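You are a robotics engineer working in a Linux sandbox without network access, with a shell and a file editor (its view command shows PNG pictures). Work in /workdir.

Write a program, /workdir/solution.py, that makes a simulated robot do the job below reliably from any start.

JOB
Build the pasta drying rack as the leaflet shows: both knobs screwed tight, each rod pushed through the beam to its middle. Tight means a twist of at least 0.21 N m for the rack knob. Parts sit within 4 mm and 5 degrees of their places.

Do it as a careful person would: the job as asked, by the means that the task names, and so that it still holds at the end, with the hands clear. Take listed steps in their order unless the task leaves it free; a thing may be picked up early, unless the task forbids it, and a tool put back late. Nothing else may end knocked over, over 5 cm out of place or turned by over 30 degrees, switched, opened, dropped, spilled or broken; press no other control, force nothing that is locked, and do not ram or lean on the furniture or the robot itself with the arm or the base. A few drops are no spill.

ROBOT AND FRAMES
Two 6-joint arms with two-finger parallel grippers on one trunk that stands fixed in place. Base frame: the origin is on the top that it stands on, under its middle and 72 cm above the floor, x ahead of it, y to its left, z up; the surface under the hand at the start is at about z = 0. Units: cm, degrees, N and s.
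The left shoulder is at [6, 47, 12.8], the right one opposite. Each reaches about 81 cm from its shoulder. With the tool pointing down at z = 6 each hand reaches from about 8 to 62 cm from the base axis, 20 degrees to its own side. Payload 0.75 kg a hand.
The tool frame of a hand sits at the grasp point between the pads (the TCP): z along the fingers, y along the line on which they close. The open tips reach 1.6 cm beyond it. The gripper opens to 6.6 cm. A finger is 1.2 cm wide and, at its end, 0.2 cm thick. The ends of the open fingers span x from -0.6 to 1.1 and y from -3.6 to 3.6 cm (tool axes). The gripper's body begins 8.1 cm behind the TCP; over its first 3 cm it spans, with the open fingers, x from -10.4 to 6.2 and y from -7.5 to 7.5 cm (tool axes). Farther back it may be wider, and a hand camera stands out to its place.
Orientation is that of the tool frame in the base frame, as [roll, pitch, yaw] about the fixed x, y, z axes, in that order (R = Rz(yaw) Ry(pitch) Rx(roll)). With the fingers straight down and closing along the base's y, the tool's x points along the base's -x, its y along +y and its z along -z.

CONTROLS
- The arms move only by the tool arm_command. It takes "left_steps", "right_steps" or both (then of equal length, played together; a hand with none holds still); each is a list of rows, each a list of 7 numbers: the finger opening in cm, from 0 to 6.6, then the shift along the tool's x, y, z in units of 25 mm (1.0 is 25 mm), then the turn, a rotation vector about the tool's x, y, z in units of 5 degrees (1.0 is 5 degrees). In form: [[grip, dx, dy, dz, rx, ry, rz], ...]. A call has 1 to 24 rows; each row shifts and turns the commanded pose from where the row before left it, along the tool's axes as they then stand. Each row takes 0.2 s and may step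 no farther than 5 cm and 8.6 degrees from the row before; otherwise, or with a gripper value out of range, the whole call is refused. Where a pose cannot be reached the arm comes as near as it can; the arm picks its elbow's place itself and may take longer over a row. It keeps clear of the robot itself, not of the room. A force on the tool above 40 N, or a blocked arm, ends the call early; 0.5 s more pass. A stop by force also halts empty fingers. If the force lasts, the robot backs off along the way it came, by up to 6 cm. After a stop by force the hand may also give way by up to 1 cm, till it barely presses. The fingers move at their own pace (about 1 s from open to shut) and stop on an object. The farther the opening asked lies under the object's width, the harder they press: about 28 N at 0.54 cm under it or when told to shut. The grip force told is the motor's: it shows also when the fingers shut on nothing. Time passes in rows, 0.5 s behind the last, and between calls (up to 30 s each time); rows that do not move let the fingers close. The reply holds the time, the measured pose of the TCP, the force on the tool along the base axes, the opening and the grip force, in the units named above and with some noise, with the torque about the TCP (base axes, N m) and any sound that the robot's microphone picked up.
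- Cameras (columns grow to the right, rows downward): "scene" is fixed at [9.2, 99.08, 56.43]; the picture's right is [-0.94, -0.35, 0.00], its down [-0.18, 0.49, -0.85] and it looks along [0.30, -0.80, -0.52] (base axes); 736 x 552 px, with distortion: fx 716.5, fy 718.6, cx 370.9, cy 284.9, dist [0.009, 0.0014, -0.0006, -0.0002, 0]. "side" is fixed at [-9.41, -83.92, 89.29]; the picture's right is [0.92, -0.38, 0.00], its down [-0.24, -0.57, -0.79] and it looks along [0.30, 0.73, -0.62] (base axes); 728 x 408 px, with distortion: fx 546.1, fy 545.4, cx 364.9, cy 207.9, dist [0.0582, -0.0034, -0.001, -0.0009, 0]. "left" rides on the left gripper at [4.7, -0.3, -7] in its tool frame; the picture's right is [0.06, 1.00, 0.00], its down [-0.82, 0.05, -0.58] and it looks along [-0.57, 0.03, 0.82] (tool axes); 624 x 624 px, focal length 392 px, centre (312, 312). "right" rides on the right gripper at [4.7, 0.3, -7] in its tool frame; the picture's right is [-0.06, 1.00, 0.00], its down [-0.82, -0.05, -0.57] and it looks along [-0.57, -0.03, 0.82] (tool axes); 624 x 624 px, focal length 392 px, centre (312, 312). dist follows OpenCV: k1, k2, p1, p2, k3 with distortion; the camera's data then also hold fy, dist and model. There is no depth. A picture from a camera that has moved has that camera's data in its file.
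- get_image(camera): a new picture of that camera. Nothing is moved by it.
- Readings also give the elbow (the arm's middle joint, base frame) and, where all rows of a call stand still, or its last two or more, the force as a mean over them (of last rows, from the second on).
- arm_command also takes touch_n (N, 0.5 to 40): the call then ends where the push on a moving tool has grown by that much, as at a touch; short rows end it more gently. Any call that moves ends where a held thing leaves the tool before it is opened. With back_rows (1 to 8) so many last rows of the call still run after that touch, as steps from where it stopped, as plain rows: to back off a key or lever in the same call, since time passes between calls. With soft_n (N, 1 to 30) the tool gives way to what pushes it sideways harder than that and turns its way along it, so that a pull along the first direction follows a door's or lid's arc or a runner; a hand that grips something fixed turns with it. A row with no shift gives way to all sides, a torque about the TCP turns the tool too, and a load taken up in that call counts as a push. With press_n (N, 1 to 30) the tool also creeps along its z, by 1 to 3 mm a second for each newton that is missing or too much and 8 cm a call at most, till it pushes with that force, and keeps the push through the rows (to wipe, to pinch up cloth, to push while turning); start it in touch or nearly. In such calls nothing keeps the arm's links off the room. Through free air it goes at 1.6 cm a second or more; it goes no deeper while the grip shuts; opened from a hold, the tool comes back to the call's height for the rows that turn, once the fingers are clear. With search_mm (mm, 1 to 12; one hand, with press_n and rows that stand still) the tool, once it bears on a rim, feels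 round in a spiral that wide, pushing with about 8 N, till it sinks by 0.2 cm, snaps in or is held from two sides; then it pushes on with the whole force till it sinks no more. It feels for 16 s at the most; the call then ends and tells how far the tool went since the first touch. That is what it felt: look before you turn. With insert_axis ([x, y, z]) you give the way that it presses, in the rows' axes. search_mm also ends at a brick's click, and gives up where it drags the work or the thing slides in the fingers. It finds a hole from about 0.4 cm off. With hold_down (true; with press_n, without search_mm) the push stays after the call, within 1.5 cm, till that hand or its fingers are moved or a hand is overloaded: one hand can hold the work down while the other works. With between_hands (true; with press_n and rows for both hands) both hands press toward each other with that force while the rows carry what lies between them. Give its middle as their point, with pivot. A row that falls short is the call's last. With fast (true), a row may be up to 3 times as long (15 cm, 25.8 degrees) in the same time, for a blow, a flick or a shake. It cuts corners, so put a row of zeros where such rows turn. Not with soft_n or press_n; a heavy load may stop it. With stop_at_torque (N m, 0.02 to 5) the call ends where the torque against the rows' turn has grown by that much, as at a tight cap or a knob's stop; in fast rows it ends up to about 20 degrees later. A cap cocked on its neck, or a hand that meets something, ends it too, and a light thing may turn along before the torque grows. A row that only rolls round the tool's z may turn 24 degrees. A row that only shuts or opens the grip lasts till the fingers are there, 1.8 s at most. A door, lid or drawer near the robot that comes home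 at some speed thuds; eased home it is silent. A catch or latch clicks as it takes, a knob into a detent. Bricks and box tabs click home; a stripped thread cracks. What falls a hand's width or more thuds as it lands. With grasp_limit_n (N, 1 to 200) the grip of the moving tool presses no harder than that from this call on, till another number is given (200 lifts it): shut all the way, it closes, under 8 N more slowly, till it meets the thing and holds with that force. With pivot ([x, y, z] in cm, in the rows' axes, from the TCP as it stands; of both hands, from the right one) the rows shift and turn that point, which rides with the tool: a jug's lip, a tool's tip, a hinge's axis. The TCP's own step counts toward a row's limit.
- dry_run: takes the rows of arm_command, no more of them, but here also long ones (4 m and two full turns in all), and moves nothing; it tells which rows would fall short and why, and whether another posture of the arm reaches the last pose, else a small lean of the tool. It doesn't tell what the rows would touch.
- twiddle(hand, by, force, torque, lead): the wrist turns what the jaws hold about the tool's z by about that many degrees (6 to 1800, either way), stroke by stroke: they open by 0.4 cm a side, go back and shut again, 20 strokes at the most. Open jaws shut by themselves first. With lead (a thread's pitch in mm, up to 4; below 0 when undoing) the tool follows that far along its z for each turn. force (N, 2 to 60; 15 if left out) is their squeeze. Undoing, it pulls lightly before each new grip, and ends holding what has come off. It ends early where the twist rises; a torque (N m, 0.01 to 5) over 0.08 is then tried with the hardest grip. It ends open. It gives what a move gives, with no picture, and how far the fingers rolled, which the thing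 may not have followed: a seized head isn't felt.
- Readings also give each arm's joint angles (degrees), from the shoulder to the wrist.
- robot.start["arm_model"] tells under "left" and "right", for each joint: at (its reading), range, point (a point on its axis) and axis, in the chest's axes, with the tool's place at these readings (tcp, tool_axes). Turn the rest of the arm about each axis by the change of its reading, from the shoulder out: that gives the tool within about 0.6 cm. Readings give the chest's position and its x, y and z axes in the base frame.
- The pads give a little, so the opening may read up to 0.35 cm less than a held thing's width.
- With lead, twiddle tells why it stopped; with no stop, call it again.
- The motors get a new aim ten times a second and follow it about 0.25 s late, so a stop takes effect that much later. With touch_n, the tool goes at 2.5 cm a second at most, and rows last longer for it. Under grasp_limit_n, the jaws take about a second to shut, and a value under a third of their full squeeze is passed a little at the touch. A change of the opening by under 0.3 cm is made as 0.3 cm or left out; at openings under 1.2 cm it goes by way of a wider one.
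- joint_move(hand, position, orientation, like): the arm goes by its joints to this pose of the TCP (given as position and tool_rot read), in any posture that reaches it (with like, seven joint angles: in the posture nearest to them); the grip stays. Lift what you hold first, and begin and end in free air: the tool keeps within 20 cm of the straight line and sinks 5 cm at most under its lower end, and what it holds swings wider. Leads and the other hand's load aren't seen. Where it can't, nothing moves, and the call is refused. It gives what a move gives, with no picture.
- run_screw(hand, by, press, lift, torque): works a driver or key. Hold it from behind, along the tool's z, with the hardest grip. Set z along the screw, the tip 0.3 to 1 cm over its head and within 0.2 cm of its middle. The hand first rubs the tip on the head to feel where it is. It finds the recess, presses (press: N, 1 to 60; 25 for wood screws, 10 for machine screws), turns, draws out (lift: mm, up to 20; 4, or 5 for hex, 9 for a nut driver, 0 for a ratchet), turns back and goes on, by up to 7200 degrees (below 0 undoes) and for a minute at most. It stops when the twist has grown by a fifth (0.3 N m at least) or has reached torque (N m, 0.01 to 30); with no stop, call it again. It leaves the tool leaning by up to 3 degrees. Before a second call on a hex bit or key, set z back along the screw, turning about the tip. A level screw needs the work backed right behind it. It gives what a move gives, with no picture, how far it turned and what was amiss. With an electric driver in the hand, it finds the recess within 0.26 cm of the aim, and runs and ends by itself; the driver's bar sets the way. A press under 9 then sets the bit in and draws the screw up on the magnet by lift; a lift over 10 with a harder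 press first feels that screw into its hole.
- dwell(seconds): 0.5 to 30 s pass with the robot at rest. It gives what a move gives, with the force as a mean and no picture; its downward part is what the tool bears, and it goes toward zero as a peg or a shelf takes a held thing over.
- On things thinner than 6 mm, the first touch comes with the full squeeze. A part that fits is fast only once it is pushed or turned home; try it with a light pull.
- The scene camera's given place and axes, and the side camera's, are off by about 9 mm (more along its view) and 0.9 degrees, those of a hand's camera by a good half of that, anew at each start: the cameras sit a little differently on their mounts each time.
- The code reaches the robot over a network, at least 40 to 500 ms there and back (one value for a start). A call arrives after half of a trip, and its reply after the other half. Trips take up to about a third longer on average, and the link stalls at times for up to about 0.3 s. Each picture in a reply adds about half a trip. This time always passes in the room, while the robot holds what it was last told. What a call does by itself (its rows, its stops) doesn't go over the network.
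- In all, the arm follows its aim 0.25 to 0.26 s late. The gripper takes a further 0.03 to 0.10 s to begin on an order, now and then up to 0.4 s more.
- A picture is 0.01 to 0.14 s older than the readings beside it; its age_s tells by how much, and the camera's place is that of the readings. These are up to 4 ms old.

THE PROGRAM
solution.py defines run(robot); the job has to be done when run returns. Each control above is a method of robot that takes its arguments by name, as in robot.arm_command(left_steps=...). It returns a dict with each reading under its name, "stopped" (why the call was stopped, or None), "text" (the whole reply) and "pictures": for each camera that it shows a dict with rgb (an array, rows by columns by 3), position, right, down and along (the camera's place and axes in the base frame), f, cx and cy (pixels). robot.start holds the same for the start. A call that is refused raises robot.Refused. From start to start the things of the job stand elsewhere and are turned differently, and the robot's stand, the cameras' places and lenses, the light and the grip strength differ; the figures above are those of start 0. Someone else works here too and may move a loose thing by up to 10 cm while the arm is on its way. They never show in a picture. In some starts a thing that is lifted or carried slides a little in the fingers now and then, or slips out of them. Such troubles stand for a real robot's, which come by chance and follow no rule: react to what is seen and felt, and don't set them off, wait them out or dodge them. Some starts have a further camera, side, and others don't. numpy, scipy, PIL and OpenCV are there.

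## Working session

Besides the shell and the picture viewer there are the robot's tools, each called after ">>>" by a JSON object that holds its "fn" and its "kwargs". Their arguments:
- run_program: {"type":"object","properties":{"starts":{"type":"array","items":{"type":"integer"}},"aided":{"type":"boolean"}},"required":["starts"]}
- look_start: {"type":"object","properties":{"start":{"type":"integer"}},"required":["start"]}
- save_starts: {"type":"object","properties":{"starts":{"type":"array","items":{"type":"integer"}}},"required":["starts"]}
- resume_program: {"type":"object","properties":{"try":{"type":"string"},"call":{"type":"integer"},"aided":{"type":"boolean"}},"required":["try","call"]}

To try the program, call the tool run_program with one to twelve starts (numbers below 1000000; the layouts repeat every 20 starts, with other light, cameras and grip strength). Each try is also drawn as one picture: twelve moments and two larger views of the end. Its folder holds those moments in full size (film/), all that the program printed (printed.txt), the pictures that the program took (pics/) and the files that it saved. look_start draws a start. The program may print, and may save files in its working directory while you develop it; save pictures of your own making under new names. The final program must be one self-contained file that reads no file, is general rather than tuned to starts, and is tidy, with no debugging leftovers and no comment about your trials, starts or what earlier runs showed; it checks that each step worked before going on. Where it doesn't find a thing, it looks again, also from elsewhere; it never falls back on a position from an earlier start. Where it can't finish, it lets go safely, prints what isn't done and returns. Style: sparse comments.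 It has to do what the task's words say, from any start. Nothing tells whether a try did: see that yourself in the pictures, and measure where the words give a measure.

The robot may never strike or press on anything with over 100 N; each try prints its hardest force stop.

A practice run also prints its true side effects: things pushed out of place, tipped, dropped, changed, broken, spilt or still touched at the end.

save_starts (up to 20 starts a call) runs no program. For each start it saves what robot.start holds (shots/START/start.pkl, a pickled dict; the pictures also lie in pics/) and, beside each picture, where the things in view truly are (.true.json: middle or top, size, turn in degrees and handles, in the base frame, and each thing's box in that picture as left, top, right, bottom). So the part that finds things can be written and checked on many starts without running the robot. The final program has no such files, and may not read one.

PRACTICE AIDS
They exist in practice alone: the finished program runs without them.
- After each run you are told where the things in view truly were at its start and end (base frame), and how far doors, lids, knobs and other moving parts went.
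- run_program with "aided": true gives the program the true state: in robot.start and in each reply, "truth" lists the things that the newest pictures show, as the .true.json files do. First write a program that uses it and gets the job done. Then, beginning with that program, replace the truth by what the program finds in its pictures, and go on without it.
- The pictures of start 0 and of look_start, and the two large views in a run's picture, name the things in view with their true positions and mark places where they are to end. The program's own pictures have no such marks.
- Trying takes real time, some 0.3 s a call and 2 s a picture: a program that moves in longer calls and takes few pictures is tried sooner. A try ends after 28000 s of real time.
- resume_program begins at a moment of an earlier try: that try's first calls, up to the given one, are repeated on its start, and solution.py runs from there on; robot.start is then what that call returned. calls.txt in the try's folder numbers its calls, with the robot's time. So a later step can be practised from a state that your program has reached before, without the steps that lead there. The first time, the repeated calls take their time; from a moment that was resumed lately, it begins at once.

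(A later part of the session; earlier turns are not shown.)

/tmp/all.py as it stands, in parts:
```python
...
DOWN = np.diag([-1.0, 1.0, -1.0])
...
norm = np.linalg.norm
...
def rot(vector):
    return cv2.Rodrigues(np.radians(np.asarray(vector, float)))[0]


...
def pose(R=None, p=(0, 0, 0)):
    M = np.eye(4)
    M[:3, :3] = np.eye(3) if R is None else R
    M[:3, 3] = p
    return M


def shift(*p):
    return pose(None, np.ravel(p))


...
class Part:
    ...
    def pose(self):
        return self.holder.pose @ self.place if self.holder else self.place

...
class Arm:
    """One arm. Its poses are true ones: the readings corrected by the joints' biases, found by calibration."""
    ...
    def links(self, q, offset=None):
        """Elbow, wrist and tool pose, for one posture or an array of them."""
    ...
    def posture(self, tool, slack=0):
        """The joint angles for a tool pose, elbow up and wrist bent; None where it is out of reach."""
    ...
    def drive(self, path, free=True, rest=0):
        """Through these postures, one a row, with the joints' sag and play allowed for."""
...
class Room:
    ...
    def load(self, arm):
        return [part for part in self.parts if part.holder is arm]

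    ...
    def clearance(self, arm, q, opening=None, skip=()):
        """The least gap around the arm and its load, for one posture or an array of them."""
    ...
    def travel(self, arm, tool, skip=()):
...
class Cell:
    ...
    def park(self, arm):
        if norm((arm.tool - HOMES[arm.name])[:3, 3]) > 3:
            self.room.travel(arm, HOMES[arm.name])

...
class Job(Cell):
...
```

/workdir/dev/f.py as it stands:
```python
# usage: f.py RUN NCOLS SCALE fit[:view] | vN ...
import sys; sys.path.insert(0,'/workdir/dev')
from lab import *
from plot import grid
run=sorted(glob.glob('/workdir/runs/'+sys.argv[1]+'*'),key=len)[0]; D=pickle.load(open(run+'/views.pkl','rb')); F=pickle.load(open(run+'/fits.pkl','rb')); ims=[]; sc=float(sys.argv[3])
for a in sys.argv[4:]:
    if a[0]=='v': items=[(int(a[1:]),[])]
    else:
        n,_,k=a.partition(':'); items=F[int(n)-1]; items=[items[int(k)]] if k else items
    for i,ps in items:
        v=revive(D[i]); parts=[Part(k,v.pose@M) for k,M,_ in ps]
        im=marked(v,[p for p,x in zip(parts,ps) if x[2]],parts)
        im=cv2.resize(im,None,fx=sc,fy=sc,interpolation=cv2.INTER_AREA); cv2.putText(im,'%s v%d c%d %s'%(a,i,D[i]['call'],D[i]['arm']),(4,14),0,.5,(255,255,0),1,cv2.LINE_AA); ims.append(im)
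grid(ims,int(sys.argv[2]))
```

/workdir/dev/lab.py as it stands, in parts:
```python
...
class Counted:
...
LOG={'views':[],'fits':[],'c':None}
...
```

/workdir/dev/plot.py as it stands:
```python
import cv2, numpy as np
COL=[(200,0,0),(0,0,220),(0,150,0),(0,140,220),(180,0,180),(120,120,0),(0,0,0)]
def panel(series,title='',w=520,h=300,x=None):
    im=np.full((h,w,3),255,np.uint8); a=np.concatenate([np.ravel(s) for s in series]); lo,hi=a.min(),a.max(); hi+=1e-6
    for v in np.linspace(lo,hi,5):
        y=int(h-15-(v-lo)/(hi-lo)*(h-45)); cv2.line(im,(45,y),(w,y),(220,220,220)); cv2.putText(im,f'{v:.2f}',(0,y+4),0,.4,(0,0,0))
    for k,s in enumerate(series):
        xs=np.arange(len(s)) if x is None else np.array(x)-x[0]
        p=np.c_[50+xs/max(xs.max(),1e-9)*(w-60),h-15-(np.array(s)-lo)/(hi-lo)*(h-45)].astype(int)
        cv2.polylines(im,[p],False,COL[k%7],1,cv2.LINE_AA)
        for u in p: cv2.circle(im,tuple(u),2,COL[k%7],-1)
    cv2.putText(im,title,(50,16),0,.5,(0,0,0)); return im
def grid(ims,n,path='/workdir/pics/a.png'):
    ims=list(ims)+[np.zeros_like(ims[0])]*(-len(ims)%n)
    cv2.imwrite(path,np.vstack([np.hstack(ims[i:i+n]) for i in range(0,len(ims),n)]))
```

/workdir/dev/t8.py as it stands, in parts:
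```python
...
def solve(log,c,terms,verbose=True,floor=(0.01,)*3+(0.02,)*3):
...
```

View /workdir/pics/a.png

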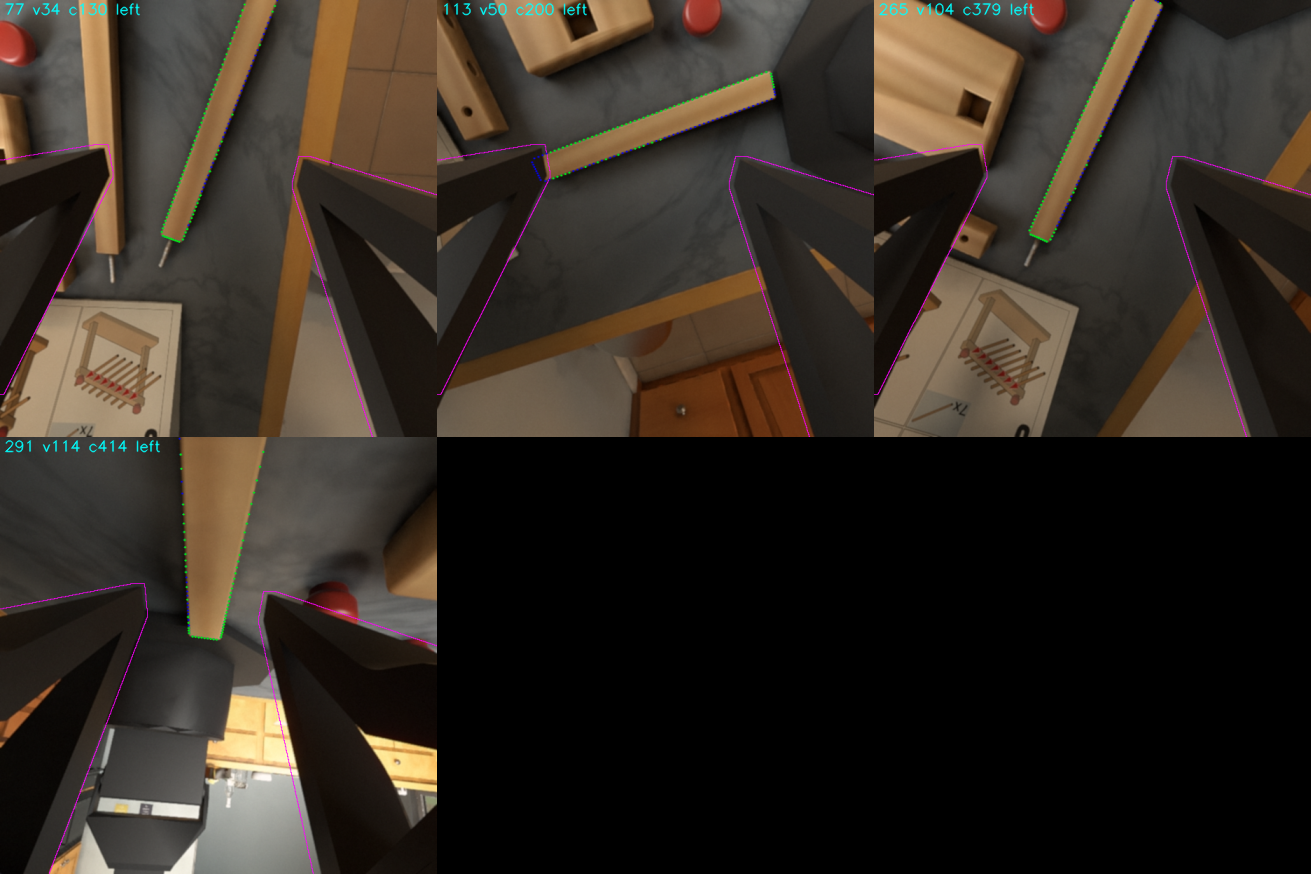

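```bash
cd /workdir; F='found rod\|found knob\|found beam\| rack 0.[89]\| rack 1.0\| beam 0.[789]\|in hand .* 0 [01].[089]\|stud 0.[23]\|stroke\|locate .* 0.[89]\|locate .* 1.0\|grasp off\|roll\|gives'; grep -v "^ *$" runs/041_start17/printed.txt | sed -n '/## bringing/,$p' | grep -v "$F" | cut -c1-130 | head -48; echo ======13; grep -v "^ *$" runs/041_start13/printed.txt | sed -n '/## rod 1/,$p' | grep -v "$F" | cut -c1-130 | head -45
```

```text
## bringing the base within reach
f47   slide [ 0.  11.5  0. ] 3.52 -90
== checkpoint c4 call 215 t 434.5
## the beam
f51   inspect post -14.0 208 0.91 0.07 [ 0.02 -0.    0.15 -0.22  0.61 -0.85]
f52   rack 0.38 135 [-0.21 -0.27 -0.03 -0.    0.02 -0.06]
the beam: the rack is not where it was
the beam: the base is not to be seen
f174   inspect beam 0 46 0.14 0.07 [ 0.21 -0.18  0.32 -0.55  0.11 -0.5 ]
f245   inspect post -14.0 194 0.84 0.12 [ 0.06  0.08 -0.27 -0.47  0.29 -1.12]
f247   inspect post 14.0 211 0.94 0.07 [ 0.08  0.02  0.04 -0.12  0.84 -0.5 ]
f250   watch 0.91 0.72 [-0.    0.3  -0.07 -0.75 -0.03  0.13] [0.   0.03 0.01 0.06 0.26 0.04]
f251   watch 0.86 0.8 [-0.    0.   -0.   -0.08 -0.03 -0.01] [0.01 0.03 0.01 0.06 0.3  0.04]
f252   watch 0.85 0.82 [ 0.   -0.08  0.01  0.05  0.01 -0.  ] [0.   0.03 0.01 0.05 0.27 0.03]
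f252   beam off [-0.03 -0.04  2.66  0.25  0.19  0.18]
f255   inspect beam 0 333 0.95 0.05 [ 0.33 -0.01  0.06 -0.2   0.78 -0.19]
== checkpoint c5 call 474 t 955.8
## the right knob
the right knob: the stud is out of reach
f268   rack 0.77 99 [-0.04  0.11  0.19  0.01  0.25  0.45]
f271   inspect knob -14.0 14 0.12 0.06 [ 0.01  0.02  1.54 -0.05  0.04  0.  ]
f273   locate knob 0.77 44 [-0.03  0.08  0.05]
the right knob: the stud is out of reach
f284   rack 0.78 131 [ 0.03  0.04  0.11 -0.1   0.42  0.27]
f287   inspect knob -14.0 15 0.13 0.06 [ 0.01  0.02  1.56 -0.05  0.07 -0.  ]
f289   locate knob 0.72 42 [-0.08  0.07  0.04]
the right knob: the stud is out of reach
f303   inspect knob -14.0 15 0.13 0.06 [ 0.01  0.    1.47 -0.01  0.05 -0.  ]
f305   locate knob 0.64 37 [-0.05  0.05  0.03]
f306   locate knob 0.67 39 [-0.05  0.05  0.03]
the right knob: the knob is not where it was
f320   inspect knob -14.0 12 0.11 0.06 [ 0.01 -0.02  1.42  0.01 -0.01 -0.  ]
f322   locate knob 0.71 41 [-0.07  0.06  0.04]
the right knob: the stud is out of reach
f336   inspect knob -14.0 15 0.13 0.06 [0.01 0.01 1.59 0.01 0.05 0.  ]
f338   locate knob 0.71 41 [-0.09  0.12  0.04]
the right knob: the stud is out of reach
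f352   inspect knob -14.0 14 0.12 0.06 [ 0.   -0.01  1.6   0.01 -0.04 -0.  ]
f354   locate knob 0.68 39 [-0.05  0.06  0.04]
f355   locate knob 0.7 40 [-0.05  0.06  0.04]
the right knob: the stud is out of reach
f369   inspect knob -14.0 14 0.12 0.07 [ 0.01  0.02  1.45 -0.03  0.05  0.  ]
f371   locate knob 0.69 40 [-0.05  0.07  0.03]
f372   locate knob 0.69 40 [-0.05  0.07  0.04]
the right knob: the knob is not where it was
GAVE UP the right knob
real 1347 cpu 80 t 1578.1 
======13
## rod 1
f94   inspect rod 10.8 176 0.92 0.12 [-0.2   0.01 -0.01 -0.    0.1  -0.04]
== checkpoint c8 call 486 t 1057.4
## rod 2
STOPPED arm_command 499 stopped in row 8 (left hand): the held thing left the tool; the commanded pose i
f96   stop left True 3.0 24 [  6.16 -35.2  -20.34]
f96   SLIP rod t 1085.0 [ 26.28 -10.28  20.54]
rod 2: the rod slipped out of the left hand
f96   anchor left True [ 0.32  0.49  1.44 -1.67  0.37  0.15]
f113   inspect rod 7.2 20 0.1 0.15 [ 2.17 -0.01  0.   -0.    0.23 -0.13]
f135   inspect rod 7.2 186 0.98 0.11 [-0.98  0.02 -0.02 -0.    0.2  -0.31]
rod 2: not right yet
f151   inspect rod 7.2 174 0.96 0.1 [-1.01  0.02 -0.02 -0.   -0.25 -0.24]
f161   inspect rod 7.2 196 0.92 0.1 [ 0.32  0.01 -0.05  0.    0.28 -0.06]
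rod 2: not right yet
f177   inspect rod 7.2 192 0.96 0.1 [ 0.18  0.02 -0.02  0.   -0.14  0.1 ]
== checkpoint c9 call 648 t 1377.7
## rod 3
f202   inspect rod 3.6 188 0.91 0.11 [-0.84  0.02 -0.02  0.    0.18  0.35]
rod 3: not right yet
f217   inspect rod 3.6 212 0.9 0.05 [-0.79  0.02 -0.03 -0.    0.37  0.31]
f227   inspect rod 3.6 194 0.92 0.1 [ 0.39  0.02 -0.04  0.    0.18  0.26]
rod 3: not right yet
f242   inspect rod 3.6 202 0.95 0.1 [ 0.43  0.02 -0.05  0.    0.47  0.19]
f252   inspect rod 3.6 185 0.97 0.1 [-0.1   0.02 -0.02  0.    0.2   0.27]
== checkpoint c10 call 809 t 1691.9
## rod 4
f277   inspect rod 0.0 184 0.94 0.1 [-0.52  0.   -0.05  0.    0.52 -0.04]
rod 4: not right yet
f282   rack 0.19 40 [ 0.32  0.02  0.04  0.01  0.17 -0.07]
f291   inspect rod 0.0 175 0.97 0.1 [-0.73  0.01 -0.01  0.    0.28  0.21]
f301   inspect rod 0.0 203 0.97 0.1 [ 0.23 -0.01 -0.04  0.    0.38  0.14]
== checkpoint c11 call 912 t 1883.9
## rod 5
f304   in hand rod 0 0.76 26 [ 0.06  0.04  1.13 -0.    4.28  0.39]
f312   beam 0.58 18 [ 0.04  0.03  0.   -0.    0.03  0.  ]
rod 5: the rack is not where it was
rod 5: there is no room to lay the rod down
rod 5: there is no room to lay the rod down
rod 5: there is no room to lay the rod down
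rod 5: there is no room to lay the rod down
rod 5: there is no room to lay the rod down
rod 5: there is no room to lay the rod down
rod 5: there is no room to lay the rod down
GAVE UP rod 5
```

```bash
cd /workdir; awk '$1>=196 && $1<=232' runs/041_start17/trace.txt | cut -c1-150; python3 - <<'E'
import pickle
D=pickle.load(open('/workdir/runs/041_start17/views.pkl','rb'))
last=None
for i,d in enumerate(D):
    T=d['truth'] or []
    b=[(t['centre'],t['yaw']) for t in T if 'rack base' in t['name']]
    if b and b!=last: print(i,d['call'],b); last=b
E
python3 dev/f.py 041_start17 3 0.6 50 52 305
```

```text
197 arm r 9 396.7 [27.2, -24.49, 34.56] [36.5, -14.1, 0.0, 84.5, 16.1, 98.2, 132.4] F [1.9, 2.4, 3.0] w 6.6 0.1 [0.  0.8 0.4 0.1 0.4 0.1]
198 dwe l 0 397.8 [23.03, 56.32, 30.19] [-25.9, -28.3, 0.0, 102.6, -2.9, 107.2, -28.4] F [1.7, 0.6, 1.5] w 6.6 0.1 [ 0.   0.4  0.3  0.  -0.1 -0. ]
200 arm r 20 402.7 [25.09, -25.67, 24.23] [45.4, -13.4, 0.0, 101.9, 3.9, 92.3, 44.8] F [0.4, 0.3, 2.6] w 6.6 0.0 [ 0.1  0.9 -0.  -0.3  0.2  0.2]
201 arm l 1 405.1 [22.96, 56.41, 30.17] [-25.9, -28.3, 0.0, 102.7, -3.1, 107.2, -28.5] F [0.6, 0.5, -0.1] w 5.0 0.2 [ 0.   0.4  0.3  0.  -0.1 -0. ]
202 arm l 19 409.5 [32.26, 33.74, 9.83] [-7.3, 1.5, 0.0, 135.4, 59.9, 72.6, 43.0] F [1.0, 1.2, 1.7] w 5.0 0.1 [ 0.   0.4  0.3  0.  -0.1 -0. ]
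203 dwe l 0 410.6 [32.25, 33.73, 9.8] [-7.3, 1.6, 0.0, 135.4, 60.0, 72.6, 43.0] F [-0.4, 0.3, 0.7] w 5.0 0.0 [ 0.1  0.1  0.5  0.5 -0.1 -0. ]
205 arm l 8 413.2 [32.66, 29.27, 7.36] [1.9, 6.3, 0.0, 136.5, 68.6, 64.9, 40.4] F [0.2, 0.9, 1.7] w 5.0 0.0 [ 0.1  0.1  0.5  0.5 -0.1 -0. ]
206 arm l 1 414.4 [32.67, 29.25, 7.36] [1.9, 6.3, 0.0, 136.5, 68.7, 64.9, 40.0] F [0.1, 0.6, 1.6] w 2.14 19.9 [ 0.   0.1  0.5  0.6 -0.3 -0.3]
207 arm l 24 419.9 [32.37, 38.53, 7.51] [-17.2, 8.0, 0.0, 133.9, 55.0, 76.5, 34.8] F [-3.6, -4.1, -2.1] w 2.13 20.6 [ 0.   0.1  0.5  0.6 -0.3 -0.3]
208 arm l 7 421.9 [32.26, 41.22, 7.53] [-22.3, 9.1, 0.0, 132.2, 51.3, 79.5, 33.4] F [-3.8, -4.8, -1.3] w 2.13 20.0 [ 0.   0.1  0.5  0.6 -0.3 -0.3]
209 arm l 1 423.1 [32.38, 41.51, 7.59] [-22.9, 9.2, 0.0, 131.9, 51.2, 79.7, 33.4] F [-2.3, -1.8, 0.4] w 4.23 0.0 [ 0.   0.1  0.5  0.6 -0.3 -0.3]
210 arm l 6 425.0 [32.34, 45.85, 10.08] [-30.2, 8.4, 0.0, 126.3, 45.5, 88.2, 35.5] F [-0.3, -0.1, -2.6] w 4.23 0.1 [ 0.   0.1  0.5  0.6 -0.3 -0.3]
211 arm l 24 430.7 [37.7, 33.28, 34.39] [16.1, -14.3, 0.0, 86.7, 12.8, 85.7, 118.0] F [0.5, 0.3, 1.5] w 4.23 0.1 [ 0.   0.1  0.5  0.6 -0.3 -0.3]
212 arm l 3 431.9 [32.56, 30.61, 32.04] [24.9, -12.6, 0.0, 87.0, 10.7, 97.2, 128.0] F [-0.5, 0.7, 1.6] w 4.23 0.1 [ 0.   0.1  0.5  0.6 -0.3 -0.3]
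213 dwe l 0 433.1 [32.55, 30.61, 32.01] [24.9, -12.6, 0.0, 87.0, 10.7, 97.2, 128.0] F [-0.1, -0.2, 1.2] w 4.23 0.0 [ 0.   0.2  0.5  0.3  0.2 -0.2]
215 dwe l 0 434.5 [32.54, 30.62, 31.99] [24.9, -12.6, 0.0, 87.0, 10.7, 97.2, 128.0] F [0.5, -0.1, 0.6] w 4.23 0.0 [ 0.   0.2  0.5  0.3  0.2 -0.2]
216 arm l 1 435.8 [32.54, 30.62, 31.97] [24.9, -12.6, 0.0, 87.1, 10.7, 97.2, 128.0] F [-0.4, -0.4, 1.3] w 6.6 0.0 [ 0.   0.2  0.5  0.3  0.2 -0.2]
217 arm l 12 438.9 [21.12, 22.97, 30.26] [65.4, -37.0, 0.0, 116.5, -12.1, 63.6, 106.6] F [1.7, -2.2, 2.7] w 6.6 0.0 [ 0.   0.2  0.5  0.3  0.2 -0.2]
218 dwe l 0 440.0 [21.1, 22.97, 30.25] [65.5, -37.0, 0.0, 116.5, -12.2, 63.6, 106.6] F [0.4, -1.2, 2.5] w 6.6 0.0 [ 0.4  0.2  0.4 -0.7  0.3  0.7]
220 arm l 12 443.4 [19.4, 7.59, 31.07] [85.1, 18.6, 0.0, 54.6, -33.1, 114.4, 93.7] F [-0.4, 5.2, -3.4] w 6.6 0.0 [ 0.4  0.2  0.4 -0.7  0.3  0.7]
221 dwe l 0 444.5 [19.39, 7.57, 31.08] [85.1, 18.7, 0.0, 54.4, -33.2, 114.6, 93.7] F [1.5, 5.2, -3.6] w 6.6 0.0 [-0.1  0.1  0.8 -0.4 -0.1 -0. ]
223 arm l 20 449.5 [18.77, 46.91, 31.08] [92.1, -65.1, 0.0, 123.9, -45.8, 117.0, -18.0] F [0.6, -0.6, 0.4] w 6.6 0.1 [-0.1  0.1  0.8 -0.4 -0.1 -0. ]
224 dwe l 0 450.7 [18.93, 46.39, 31.17] [92.1, -65.1, 0.0, 123.9, -45.8, 115.4, -17.6] F [2.2, -4.6, -0.1] w 6.6 0.0 [-1.6 -0.4  0.5  0.9  1.4 -1.5]
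226 arm l 14 454.4 [19.05, 33.59, 29.92] [79.2, -26.3, 0.0, 109.6, -34.3, 113.7, 54.6] F [-0.7, 2.3, -1.5] w 6.6 0.0 [-1.6 -0.4  0.5  0.9  1.4 -1.5]
227 dwe l 0 455.5 [19.06, 33.54, 29.91] [79.2, -26.2, 0.0, 109.5, -34.3, 113.7, 54.7] F [-0.9, 2.1, -1.2] w 6.6 0.1 [-0.7 -0.   0.3  0.1  0.3 -0.2]
229 arm l 24 461.3 [38.54, 52.24, 34.29] [-16.9, 0.3, 0.0, 68.4, 14.1, 114.7, 86.1] F [-3.0, -1.2, -3.0] w 6.6 0.1 [-0.7 -0.   0.3  0.1  0.3 -0.2]
230 arm l 1 462.3 [38.78, 53.21, 34.5] [-18.7, 1.0, 0.0, 67.1, 14.9, 114.9, 87.0] F [-3.9, -1.3, -3.5] w 6.6 0.0 [-0.7 -0.   0.3  0.1  0.3 -0.2]
231 dwe l 0 463.4 [38.82, 53.21, 34.52] [-18.9, 1.1, 0.0, 67.0, 15.3, 114.9, 87.0] F [-3.1, -0.5, -3.3] w 6.6 0.0 [-0.1  0.4 -0.   0.5  0.3 -0.4]
0 6 [([33.9, 15.9, 1.3], -88.0)]
45 214 [([33.5, 27.7, 1.3], -88.0)]
63 277 [([33.5, 28.2, 1.3], -88.0)]
64 280 [([31.5, 17.1, 1.3], -81.0)]
```

View /workdir/pics/a.png

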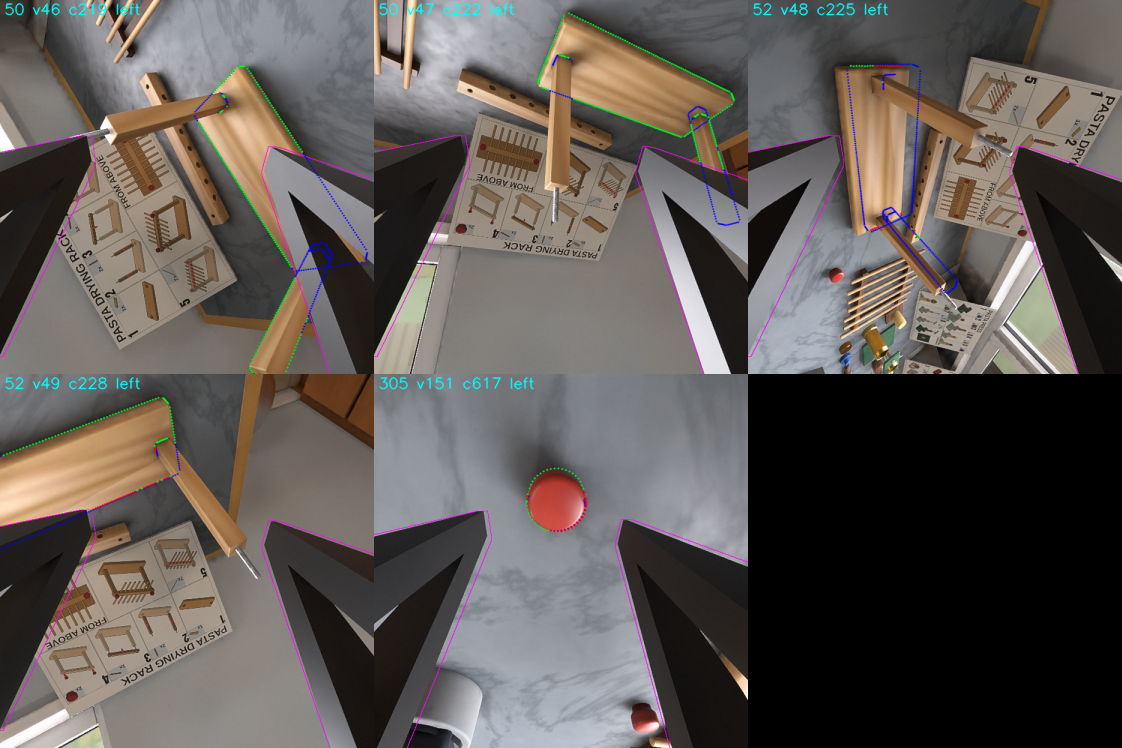

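```bash
cd /workdir; cp -r src old/src_041; cat > solution.py <<'E'
import sys,time; sys.path.insert(0,'/workdir/dev')
from lab import *
def run(robot):
    c=Job(Counted(robot)); LOG['c']=c; room=c.room; room.fixtures['clutter']=(shift(30,0,0),np.array([40,90,7]))
    c.park(c.right); a=c.left; rng=np.random.default_rng(int(robot.start['left_position'][0]*100)); out=[]
    a.lag[:]=0; a.learn_lag=lambda *x:None
    n=0
    while n<16:
        p=rng.uniform((15,-12,17),(42,60,36)); R=rot(rng.normal(size=3)*[35,25,0])@rot(rng.uniform(-180,180)*Z)@DOWN
        q=a.posture(pose(R,p),8)
        if q is None or room.clearance(a,q)<8 or norm((a.links(q)[1]-a.shoulder)[:2])<8 or q[2]>145: continue
        try: room.travel(a,pose(R,p))
        except Trouble as e: print(e); continue
        n+=1; aim=q.copy()
        for k,(step,rows) in enumerate([(3.5,8),(-3.5,8),(-1,6),(3.5,8),(.3,2),(.3,2)]):
            if k<2 or k==3: s=np.sign(step)*(rng.choice([-1,1],6) if k==0 else s0); s0=s if k==0 else s0
            else: s=np.sign(step)*s0
            new=aim+s*abs(step); before=a.read_joints
            a.drive(np.linspace(aim,new,rows+1)[1:],False); aim=new
            out.append((n,k,aim.copy(),s.copy(),a.read_joints.copy(),before))
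    pickle.dump((out,a.lengths,a.crook),open('lag.pkl','wb')); print('done',c.reading['t'])
E
```

```text
(no output)
```

>>> {"fn": "run_program", "kwargs": {"starts": [4,10,15,9], "aided": true}}

```text
start 4: the program ran to its end; ended at 275 s after 123 calls; force stops 0; side effects: none; picture: runs/042_start4/film.png
truly, at the start (base frame, cm): drying rack base middle [35.1, 12.7, 1.3], turned 87.0 degrees; drilled beam middle [46.5, 13.3, 1.4], turned -85.0 degrees; rack post middle [41.0, 43.9, 1.1], turned -93.0 degrees; rack post middle [33.7, 33.4, 1.1], turned -85.0 degrees; drying rod middle [34.9, -8.9, 1.7], turned -83.0 degrees; drying rod middle [34.7, -12.9, 1.7], turned -83.0 degrees; drying rod middle [35.7, -16.8, 1.7], turned -83.0 degrees; drying rod middle [36.5, -20.8, 1.7], turned -83.0 degrees; drying rod middle [36.3, -24.8, 1.7], turned -83.0 degrees; drying rod middle [36.9, -28.8, 1.7], turned -83.0 degrees; drying rod middle [36.9, -32.8, 1.7], turned -83.0 degrees; rack knob middle [20.9, 4.5, 1.2], turned -61.0 degrees; rack knob middle [22.9, 13.5, 1.2], turned 108.0 degrees; rod rest middle [36.0, -20.9, 1.0], turned -83.0 degrees; drying rack leaflet middle [64.0, 10.3, 11.8], turned -86.0 degrees; press barrel middle [32.0, -44.5, 4.8], turned -90.0 degrees
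truly, at the end (base frame, cm): drying rack base middle [35.1, 12.7, 1.3], turned 87.0 degrees; drilled beam middle [46.5, 13.3, 1.4], turned -85.0 degrees; rack post middle [41.0, 43.9, 1.1], turned -93.0 degrees; rack post middle [33.7, 33.4, 1.1], turned -85.0 degrees; drying rod middle [34.9, -8.9, 1.7], turned -83.0 degrees; drying rod middle [34.7, -12.9, 1.7], turned -83.0 degrees; drying rod middle [35.7, -16.8, 1.7], turned -83.0 degrees; drying rod middle [36.5, -20.8, 1.7], turned -83.0 degrees; drying rod middle [36.3, -24.8, 1.7], turned -83.0 degrees; drying rod middle [36.9, -28.8, 1.7], turned -83.0 degrees; drying rod middle [36.9, -32.8, 1.7], turned -83.0 degrees; rack knob middle [20.9, 4.5, 1.2], turned -61.0 degrees; rack knob middle [22.9, 13.5, 1.2], turned 108.0 degrees; rod rest middle [36.0, -20.9, 1.0], turned -83.0 degrees; press barrel middle [32.0, -44.5, 4.8], turned -90.0 degrees; bronze pasta die middle [23.5, -44.0, 0.8], turned 0.0 degrees
f0   anchor right True [ 0.03 -0.04  0.7   0.95  0.65 -0.  ]
f0   anchor left True [-0.02 -0.03  0.13 -0.17  0.12  0.01]
done 274.6

start 10: the program ran to its end; ended at 286 s after 128 calls; force stops 0; side effects: none; picture: runs/042_start10/film.png
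truly, at the start (base frame, cm): drying rack base middle [30.2, 13.4, 1.3], turned -87.0 degrees; drilled beam middle [42.5, 15.0, 1.4], turned -99.0 degrees; rack post middle [27.0, 41.3, 1.1], turned -82.0 degrees; rack post middle [34.3, 34.4, 1.1], turned -90.0 degrees; drying rod middle [27.6, -10.4, 1.7], turned -104.0 degrees; drying rod middle [25.9, -14.1, 1.7], turned -104.0 degrees; drying rod middle [25.4, -18.1, 1.7], turned -104.0 degrees; drying rod middle [24.8, -22.1, 1.7], turned -104.0 degrees; drying rod middle [23.1, -25.8, 1.7], turned -104.0 degrees; drying rod middle [22.3, -29.7, 1.7], turned -104.0 degrees; drying rod middle [20.9, -33.5, 1.7], turned -104.0 degrees; rack knob middle [18.7, 18.0, 1.2], turned 74.0 degrees; rack knob middle [16.9, 26.0, 1.2], turned -145.0 degrees; rod rest middle [24.3, -22.1, 1.0], turned -104.0 degrees; drying rack leaflet middle [64.9, 10.2, 11.8], turned -91.0 degrees; press barrel middle [32.0, -44.5, 4.8], turned -90.0 degrees
truly, at the end (base frame, cm): drying rack base middle [30.2, 13.4, 1.3], turned -87.0 degrees; drilled beam middle [42.5, 15.0, 1.4], turned -99.0 degrees; rack post middle [27.0, 41.3, 1.1], turned -82.0 degrees; rack post middle [34.3, 34.4, 1.1], turned -90.0 degrees; drying rod middle [27.6, -10.4, 1.7], turned -104.0 degrees; drying rod middle [25.9, -14.1, 1.7], turned -104.0 degrees; drying rod middle [25.4, -18.1, 1.7], turned -104.0 degrees; drying rod middle [24.8, -22.1, 1.7], turned -104.0 degrees; drying rod middle [23.1, -25.8, 1.7], turned -104.0 degrees; drying rod middle [22.3, -29.7, 1.7], turned -104.0 degrees; drying rod middle [20.9, -33.5, 1.7], turned -104.0 degrees; rack knob middle [18.7, 18.0, 1.2], turned 74.0 degrees; rack knob middle [16.9, 26.0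, 1.2], turned -145.0 degrees; rod rest middle [24.3, -22.1, 1.0], turned -104.0 degrees; press barrel middle [32.0, -44.5, 4.8], turned -90.0 degrees; bronze pasta die middle [23.5, -44.0, 0.8], turned 0.0 degrees
f0   anchor right True [ 0.1  -0.    0.7   0.8   0.84 -0.07]
f0   anchor left True [-0.03 -0.03  0.14 -0.16  0.15 -0.  ]
done 285.5

start 15: the program ran to its end; ended at 308 s after 120 calls; force stops 0; side effects: none; picture: runs/042_start15/film.png
truly, at the start (base frame, cm): drying rack base middle [32.2, 18.9, 1.3], turned -82.0 degrees; drilled beam middle [47.1, 19.0, 1.4], turned -84.0 degrees; rack post middle [42.4, 48.7, 1.1], turned -105.0 degrees; rack post middle [34.0, 39.3, 1.1], turned -94.0 degrees; drying rod middle [28.3, -5.2, 1.7], turned -72.0 degrees; drying rod middle [28.9, -9.2, 1.7], turned -72.0 degrees; drying rod middle [30.6, -12.9, 1.7], turned -72.0 degrees; drying rod middle [32.3, -16.6, 1.7], turned -72.0 degrees; drying rod middle [32.8, -20.6, 1.7], turned -72.0 degrees; drying rod middle [34.3, -24.3, 1.7], turned -72.0 degrees; drying rod middle [35.0, -28.3, 1.7], turned -72.0 degrees; rack knob middle [13.5, 19.0, 1.2], turned 34.0 degrees; rack knob middle [18.2, 5.9, 1.2], turned -105.0 degrees; rod rest middle [31.8, -16.8, 1.0], turned -72.0 degrees; press barrel middle [32.0, -39.5, 4.8], turned -90.0 degrees; pasta dough middle [42.0, -39.0, 3.5], turned 0.0 degrees
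truly, at the end (base frame, cm): drying rack base middle [32.2, 18.9, 1.3], turned -82.0 degrees; drilled beam middle [47.1, 19.0, 1.4], turned -84.0 degrees; rack post middle [42.4, 48.7, 1.1], turned -105.0 degrees; rack post middle [34.0, 39.3, 1.1], turned -94.0 degrees; drying rod middle [28.3, -5.2, 1.7], turned -72.0 degrees; drying rod middle [28.9, -9.2, 1.7], turned -72.0 degrees; drying rod middle [30.6, -12.9, 1.7], turned -72.0 degrees; drying rod middle [32.3, -16.6, 1.7], turned -72.0 degrees; drying rod middle [32.8, -20.6, 1.7], turned -72.0 degrees; drying rod middle [34.3, -24.3, 1.7], turned -72.0 degrees; drying rod middle [35.0, -28.3, 1.7], turned -72.0 degrees; rack knob middle [13.5, 19.0, 1.2], turned 34.0 degrees; rack knob middle [18.2, 5.9, 1.2], turned -105.0 degrees; press barrel middle [32.0, -39.5, 4.8], turned -90.0 degrees; rod rest middle [31.8, -16.8, 1.0], turned -72.0 degrees; bronze pasta die middle [23.5, -39.0, 0.8], turned 0.0 degrees
f0   anchor right True [-0.04  0.04  0.92  0.92  0.62  0.01]
f0   anchor left True [-0.02 -0.05  0.13 -0.14  0.14  0.01]
done 307.5

start 9: the program ran to its end; ended at 314 s after 123 calls; force stops 0; side effects: none; picture: runs/042_start9/film.png
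truly, at the start (base frame, cm): drying rack base middle [31.8, 14.7, 1.3], turned -90.0 degrees; drilled beam middle [48.3, 6.0, 1.4], turned -93.0 degrees; rack post middle [30.2, 39.8, 1.1], turned -96.0 degrees; rack post middle [35.5, 34.7, 1.1], turned -90.0 degrees; drying rod middle [31.4, -9.5, 1.7], turned -91.0 degrees; drying rod middle [30.6, -13.5, 1.7], turned -91.0 degrees; drying rod middle [31.0, -17.5, 1.7], turned -91.0 degrees; drying rod middle [31.3, -21.5, 1.7], turned -91.0 degrees; drying rod middle [30.5, -25.5, 1.7], turned -91.0 degrees; drying rod middle [30.7, -29.5, 1.7], turned -91.0 degrees; drying rod middle [30.1, -33.5, 1.7], turned -91.0 degrees; rack knob middle [21.6, 13.9, 1.2], turned 126.0 degrees; rack knob middle [17.0, 2.6, 1.2], turned -137.0 degrees; rod rest middle [30.8, -21.6, 1.0], turned -91.0 degrees; drying rack leaflet middle [65.1, 13.0, 11.8], turned -88.0 degrees; press barrel middle [32.0, -44.5, 4.8], turned -90.0 degrees
truly, at the end (base frame, cm): drying rack base middle [31.8, 14.7, 1.3], turned -90.0 degrees; drilled beam middle [48.3, 6.0, 1.4], turned -93.0 degrees; rack post middle [30.2, 39.8, 1.1], turned -96.0 degrees; rack post middle [35.5, 34.7, 1.1], turned -90.0 degrees; drying rod middle [31.4, -9.5, 1.7], turned -91.0 degrees; drying rod middle [30.6, -13.5, 1.7], turned -91.0 degrees; drying rod middle [31.0, -17.5, 1.7], turned -91.0 degrees; drying rod middle [31.3, -21.5, 1.7], turned -91.0 degrees; drying rod middle [30.5, -25.5, 1.7], turned -91.0 degrees; drying rod middle [30.7, -29.5, 1.7], turned -91.0 degrees; drying rod middle [30.1, -33.5, 1.7], turned -91.0 degrees; rack knob middle [21.6, 13.9, 1.2], turned 126.0 degrees; rack knob middle [17.0, 2.6, 1.2], turned -137.0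 degrees; rod rest middle [30.8, -21.6, 1.0], turned -91.0 degrees; press barrel middle [32.0, -44.5, 4.8], turned -90.0 degrees; bronze pasta die middle [23.5, -44.0, 0.8], turned 0.0 degrees
f0   anchor right True [ 0.02 -0.03  0.72  0.82  0.6   0.  ]
f0   anchor left True [ 0.01 -0.    0.25 -0.12  0.29 -0.  ]
done 313.5
```

```bash
cd /workdir; cat > dev/lagfit.py <<'E'
import sys; sys.path.insert(0,'/workdir/dev')
from lab import *
from plot import *
for s in (4,10,15,9):
    out,L,crook=pickle.load(open(f'/workdir/runs/042_start{s}/lag.pkl','rb'))
    a=Arm.__new__(Arm); a.lengths=L; a.crook=crook; a.shoulder=np.zeros(3); a.offset=np.zeros(3)
    def tau(q):
        e,w,t=a.links(q+np.eye(7,6,-1)); h=(t@[0,0,-10,1])[:,2]+0.5*e[:,2]
        return -np.degrees(h[1:]-h[0])/30
    R=[o for o in out if o[1] in(0,1,2,3)]
    T=np.array([tau(o[4]) for o in R]); off=np.array([o[4]-o[2] for o in R]); W=np.array([o[3] for o in R]); K=np.array([o[1] for o in R])
    print('start',s,L,crook)
    for j in range(6):
        A=np.c_[np.ones(len(R)),T[:,j],-W[:,j],-W[:,j]*abs(T[:,j])]
        x=np.linalg.solve(A.T@A+1e-3*np.eye(4),A.T@off[:,j]); r=off[:,j]-A@x
        x0=np.linalg.lstsq(A[:,[0,2]],off[:,j])[0]; r0=off[:,j]-A[:,[0,2]]@x0
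        print(' j',j,'tau',T[:,j].min().round(2),T[:,j].max().round(2),'coef',x,'rms',r.std().round(2),'plain',x0,r0.std().round(2),'by k',np.array([(r*W[:,j])[K==k].mean() for k in range(4)]))
    if s==4:
        for n in range(1,17):
            o=[x for x in out if x[0]==n]
            print(n,o[0][2].round(),'tau',tau(o[0][4])[[1,2,4]],'J2',[('%+d:%.2f'%(x[3][1],(x[4]-x[2])[1])) for x in o])
E
python3 dev/lagfit.py
```

```text
start 4 [30.59 29.99 19.97] 11.230676620754888
 j 0 tau -0.0 -0.0 coef [-0.09  0.    0.1   0.  ] rms 0.22 plain [-0.09  0.1 ] 0.22 by k [ 0.05 -0.1  -0.03  0.08]
 j 1 tau 0.26 2.18 coef [-0.2   0.62  0.17  0.32] rms 0.23 plain [0.42 0.48] 0.38 by k [ 0.1  -0.08 -0.11  0.09]
 j 2 tau 0.75 1.26 coef [ 0.26  0.41  0.45 -0.01] rms 0.27 plain [0.67 0.44] 0.27 by k [-0.1   0.07  0.11 -0.08]
 j 3 tau -0.24 0.23 coef [0.01 1.4  0.2  0.13] rms 0.21 plain [-0.05  0.23] 0.28 by k [ 0.01  0.05  0.03 -0.09]
 j 4 tau -0.2 0.23 coef [-0.02 -0.06  0.24 -0.67] rms 0.21 plain [-0.03  0.18] 0.21 by k [ 0.04 -0.   -0.07  0.04]
 j 5 tau -0.0 -0.0 coef [-0.12  0.    0.16  0.  ] rms 0.32 plain [-0.12  0.16] 0.32 by k [-0.08  0.06  0.04 -0.02]
1 [-71.   6.  62.  35. 109.  52.] tau [1.42 0.92 0.02] J2 ['-1:1.62', '+1:0.16', '+1:-0.01', '-1:1.59', '-1:1.73', '-1:1.63']
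2 [-58. -13. 106. -39.  39. -70.] tau [1.23 1.24 0.18] J2 ['-1:1.20', '+1:0.02', '+1:0.32', '-1:1.41', '-1:1.45', '-1:1.42']
3 [-60.  12.  97.  32. 111.  34.] tau [ 1.36  0.75 -0.2 ] J2 ['+1:0.18', '-1:1.53', '-1:1.75', '+1:0.23', '+1:0.26', '+1:0.26']
4 [-83. -25. 111.  24.  95. 117.] tau [ 0.64  0.98 -0.01] J2 ['+1:0.02', '-1:0.47', '-1:0.70', '+1:0.13', '+1:-0.01', '+1:-0.08']
5 [-47.   5.  88.  49. 114.  55.] tau [ 1.31  0.85 -0.11] J2 ['+1:0.22', '-1:1.18', '-1:1.52', '+1:0.25', '+1:0.34', '+1:0.16']
6 [ -50.  -30.  127.  -25.   31. -124.] tau [0.78 1.25 0.23] J2 ['-1:0.76', '+1:0.13', '+1:-0.10', '-1:0.77', '-1:0.77', '-1:0.79']
7 [  3. -25. 103.  23. 106.  25.] tau [ 0.58  0.95 -0.02] J2 ['+1:-0.19', '-1:0.52', '-1:0.33', '+1:-0.12', '+1:-0.28', '+1:-0.22']
8 [ -50.  -18.   94.   -3.   89. -137.] tau [0.91 1.05 0.07] J2 ['-1:0.70', '+1:0.16', '+1:-0.04', '-1:0.84', '-1:0.66', '-1:0.85']
9 [ -48.  -13.   79.   13.   97. -116.] tau [1.   1.01 0.09] J2 ['-1:0.94', '+1:-0.19', '+1:-0.05', '-1:0.57', '-1:0.84', '-1:1.03']
10 [ -6. -37. 126.  31.  67.  43.] tau [0.48 1.13 0.11] J2 ['-1:0.42', '+1:-0.07', '+1:-0.15', '-1:0.42', '-1:0.63', '-1:0.55']
11 [ -2.  -1. 113. -45.  91. 118.] tau [ 1.1   0.82 -0.13] J2 ['+1:0.06', '-1:1.16', '-1:0.95', '+1:-0.10', '+1:-0.17', '+1:0.18']
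12 [  0. -38.  98.   6. 111. 146.] tau [0.26 0.92 0.04] J2 ['-1:-0.01', '+1:-0.66', '+1:-0.49', '-1:0.06', '-1:0.15', '-1:0.16']
13 [-53.  26.  38. -37.  67.  42.] tau [2.11 1.14 0.21] J2 ['-1:1.19', '+1:0.00', '+1:0.14', '-1:1.79', '-1:2.03', '-1:1.37']
14 [ 33. -10. 108.  -8.  96. 108.] tau [ 0.95  0.89 -0.09] J2 ['-1:0.77', '+1:-0.38', '+1:-0.14', '-1:0.62', '-1:0.79', '-1:0.99']
15 [  4. -19.  92.  -7.  94. 100.] tau [0.84 1.03 0.06] J2 ['-1:0.54', '+1:-0.59', '+1:-0.55', '-1:0.54', '-1:0.52', '-1:0.32']
16 [-52.  -9.  93.  42.  87. -96.] tau [1.13 1.03 0.03] J2 ['-1:1.08', '+1:-0.00', '+1:-0.19', '-1:1.06', '-1:1.01', '-1:0.84']
start 10 [30.59 30.   19.98] 11.217731024405488
 j 0 tau -0.0 -0.0 coef [0.02 0.   0.18 0.  ] rms 0.16 plain [0.02 0.18] 0.16 by k [ 0.02 -0.02 -0.01  0.01]
 j 1 tau 0.24 2.11 coef [-0.15  0.6   0.13  0.34] rms 0.14 plain [0.49 0.49] 0.37 by k [ 0.01 -0.06 -0.01  0.05]
 j 2 tau 0.73 1.24 coef [ 0.58 -0.03  0.37  0.04] rms 0.19 plain [0.56 0.4 ] 0.19 by k [-0.02 -0.03  0.01  0.04]
 j 3 tau -0.26 0.31 coef [0.04 1.05 0.1  0.4 ] rms 0.14 plain [0.05 0.16] 0.21 by k [ 0.01 -0.03 -0.02  0.04]
 j 4 tau -0.21 0.2 coef [0.01 0.31 0.2  0.37] rms 0.14 plain [0.   0.23] 0.14 by k [-0.02  0.01  0.01 -0.  ]
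 j 5 tau -0.0 -0.0 coef [0.   0.   0.14 0.  ] rms 0.21 plain [0.   0.14] 0.21 by k [-0.01 -0.    0.01 -0.  ]
start 15 [30.59 30.   19.97] 11.21566450582138
 j 0 tau -0.0 -0.0 coef [-0.01  0.    0.18  0.  ] rms 0.19 plain [-0.01  0.18] 0.19 by k [-0.01  0.02  0.05 -0.06]
 j 1 tau 0.23 2.07 coef [-0.14  0.58  0.19  0.3 ] rms 0.14 plain [0.44 0.48] 0.42 by k [ 0.07 -0.07 -0.    0.  ]
 j 2 tau 0.8 1.26 coef [ 0.07  0.42  0.65 -0.15] rms 0.18 plain [0.5 0.5] 0.19 by k [ 0.01 -0.06  0.01  0.04]
 j 3 tau -0.29 0.25 coef [0.02 1.53 0.13 0.32] rms 0.19 plain [0.01 0.19] 0.32 by k [ 0.02 -0.05  0.01  0.02]
 j 4 tau -0.13 0.21 coef [ 0.16  0.49  0.26 -0.58] rms 0.16 plain [0.18 0.21] 0.17 by k [-0.07 -0.    0.02  0.05]
 j 5 tau -0.0 -0.0 coef [0.02 0.   0.16 0.  ] rms 0.27 plain [0.02 0.16] 0.27 by k [-0.01 -0.03 -0.05  0.09]
start 9 [30.59 30.   19.98] 11.226983166175778
 j 0 tau -0.0 -0.0 coef [-0.07  0.    0.17  0.  ] rms 0.31 plain [-0.07  0.17] 0.31 by k [ 0.01  0.04 -0.   -0.05]
 j 1 tau -0.08 2.15 coef [-0.07  0.44  0.16  0.34] rms 0.25 plain [0.4  0.51] 0.41 by k [ 0.1  -0.15 -0.04  0.09]
 j 2 tau 0.72 1.25 coef [ 0.97  0.06  0.84 -0.46] rms 0.43 plain [1.02 0.39] 0.43 by k [ 0.05 -0.1   0.03  0.02]
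 j 3 tau -0.24 0.28 coef [ 0.07  1.49  0.23 -0.25] rms 0.17 plain [0.1  0.22] 0.24 by k [-0.01  0.    0.02 -0.02]
 j 4 tau -0.22 0.21 coef [-0.33  0.81  0.22  0.66] rms 0.33 plain [-0.31  0.27] 0.34 by k [-0.01  0.08  0.04 -0.11]
 j 5 tau -0.0 -0.0 coef [-0.05  0.    0.2   0.  ] rms 0.36 plain [-0.05  0.2 ] 0.36 by k [-0.11  0.12  0.15 -0.16]
```

```bash
cd /workdir; grep -B3 "rack is not where" runs/041_start19/printed.txt | grep " beam" | head -5; python3 dev/f.py 041_start12 4 0.6 497 498 527 560; cp pics/a.png pics/b.png; n=$(grep -B3 "rack is not where" runs/041_start19/printed.txt | grep " beam" | head -1 | cut -d' ' -f1 | tr -d f); python3 dev/f.py 041_start13 4 0.6 304 312; cp pics/a.png pics/c.png;  python3 dev/f.py 041_start19 4 0.6 $n; python3 - <<'E'
import cv2,numpy as np
a,b,c=[cv2.imread('/workdir/pics/%s.png'%x) for x in 'abc']
w=374
row=np.hstack([c[:w,:2*w],a[:w,:2*w]]); cv2.imwrite('/workdir/pics/a.png',np.vstack([b[:w,:4*w],row]))
E
```

```text
f323   beam 0.63 19 [-0.04 -0.1   0.01  0.01 -0.07  0.01]
```

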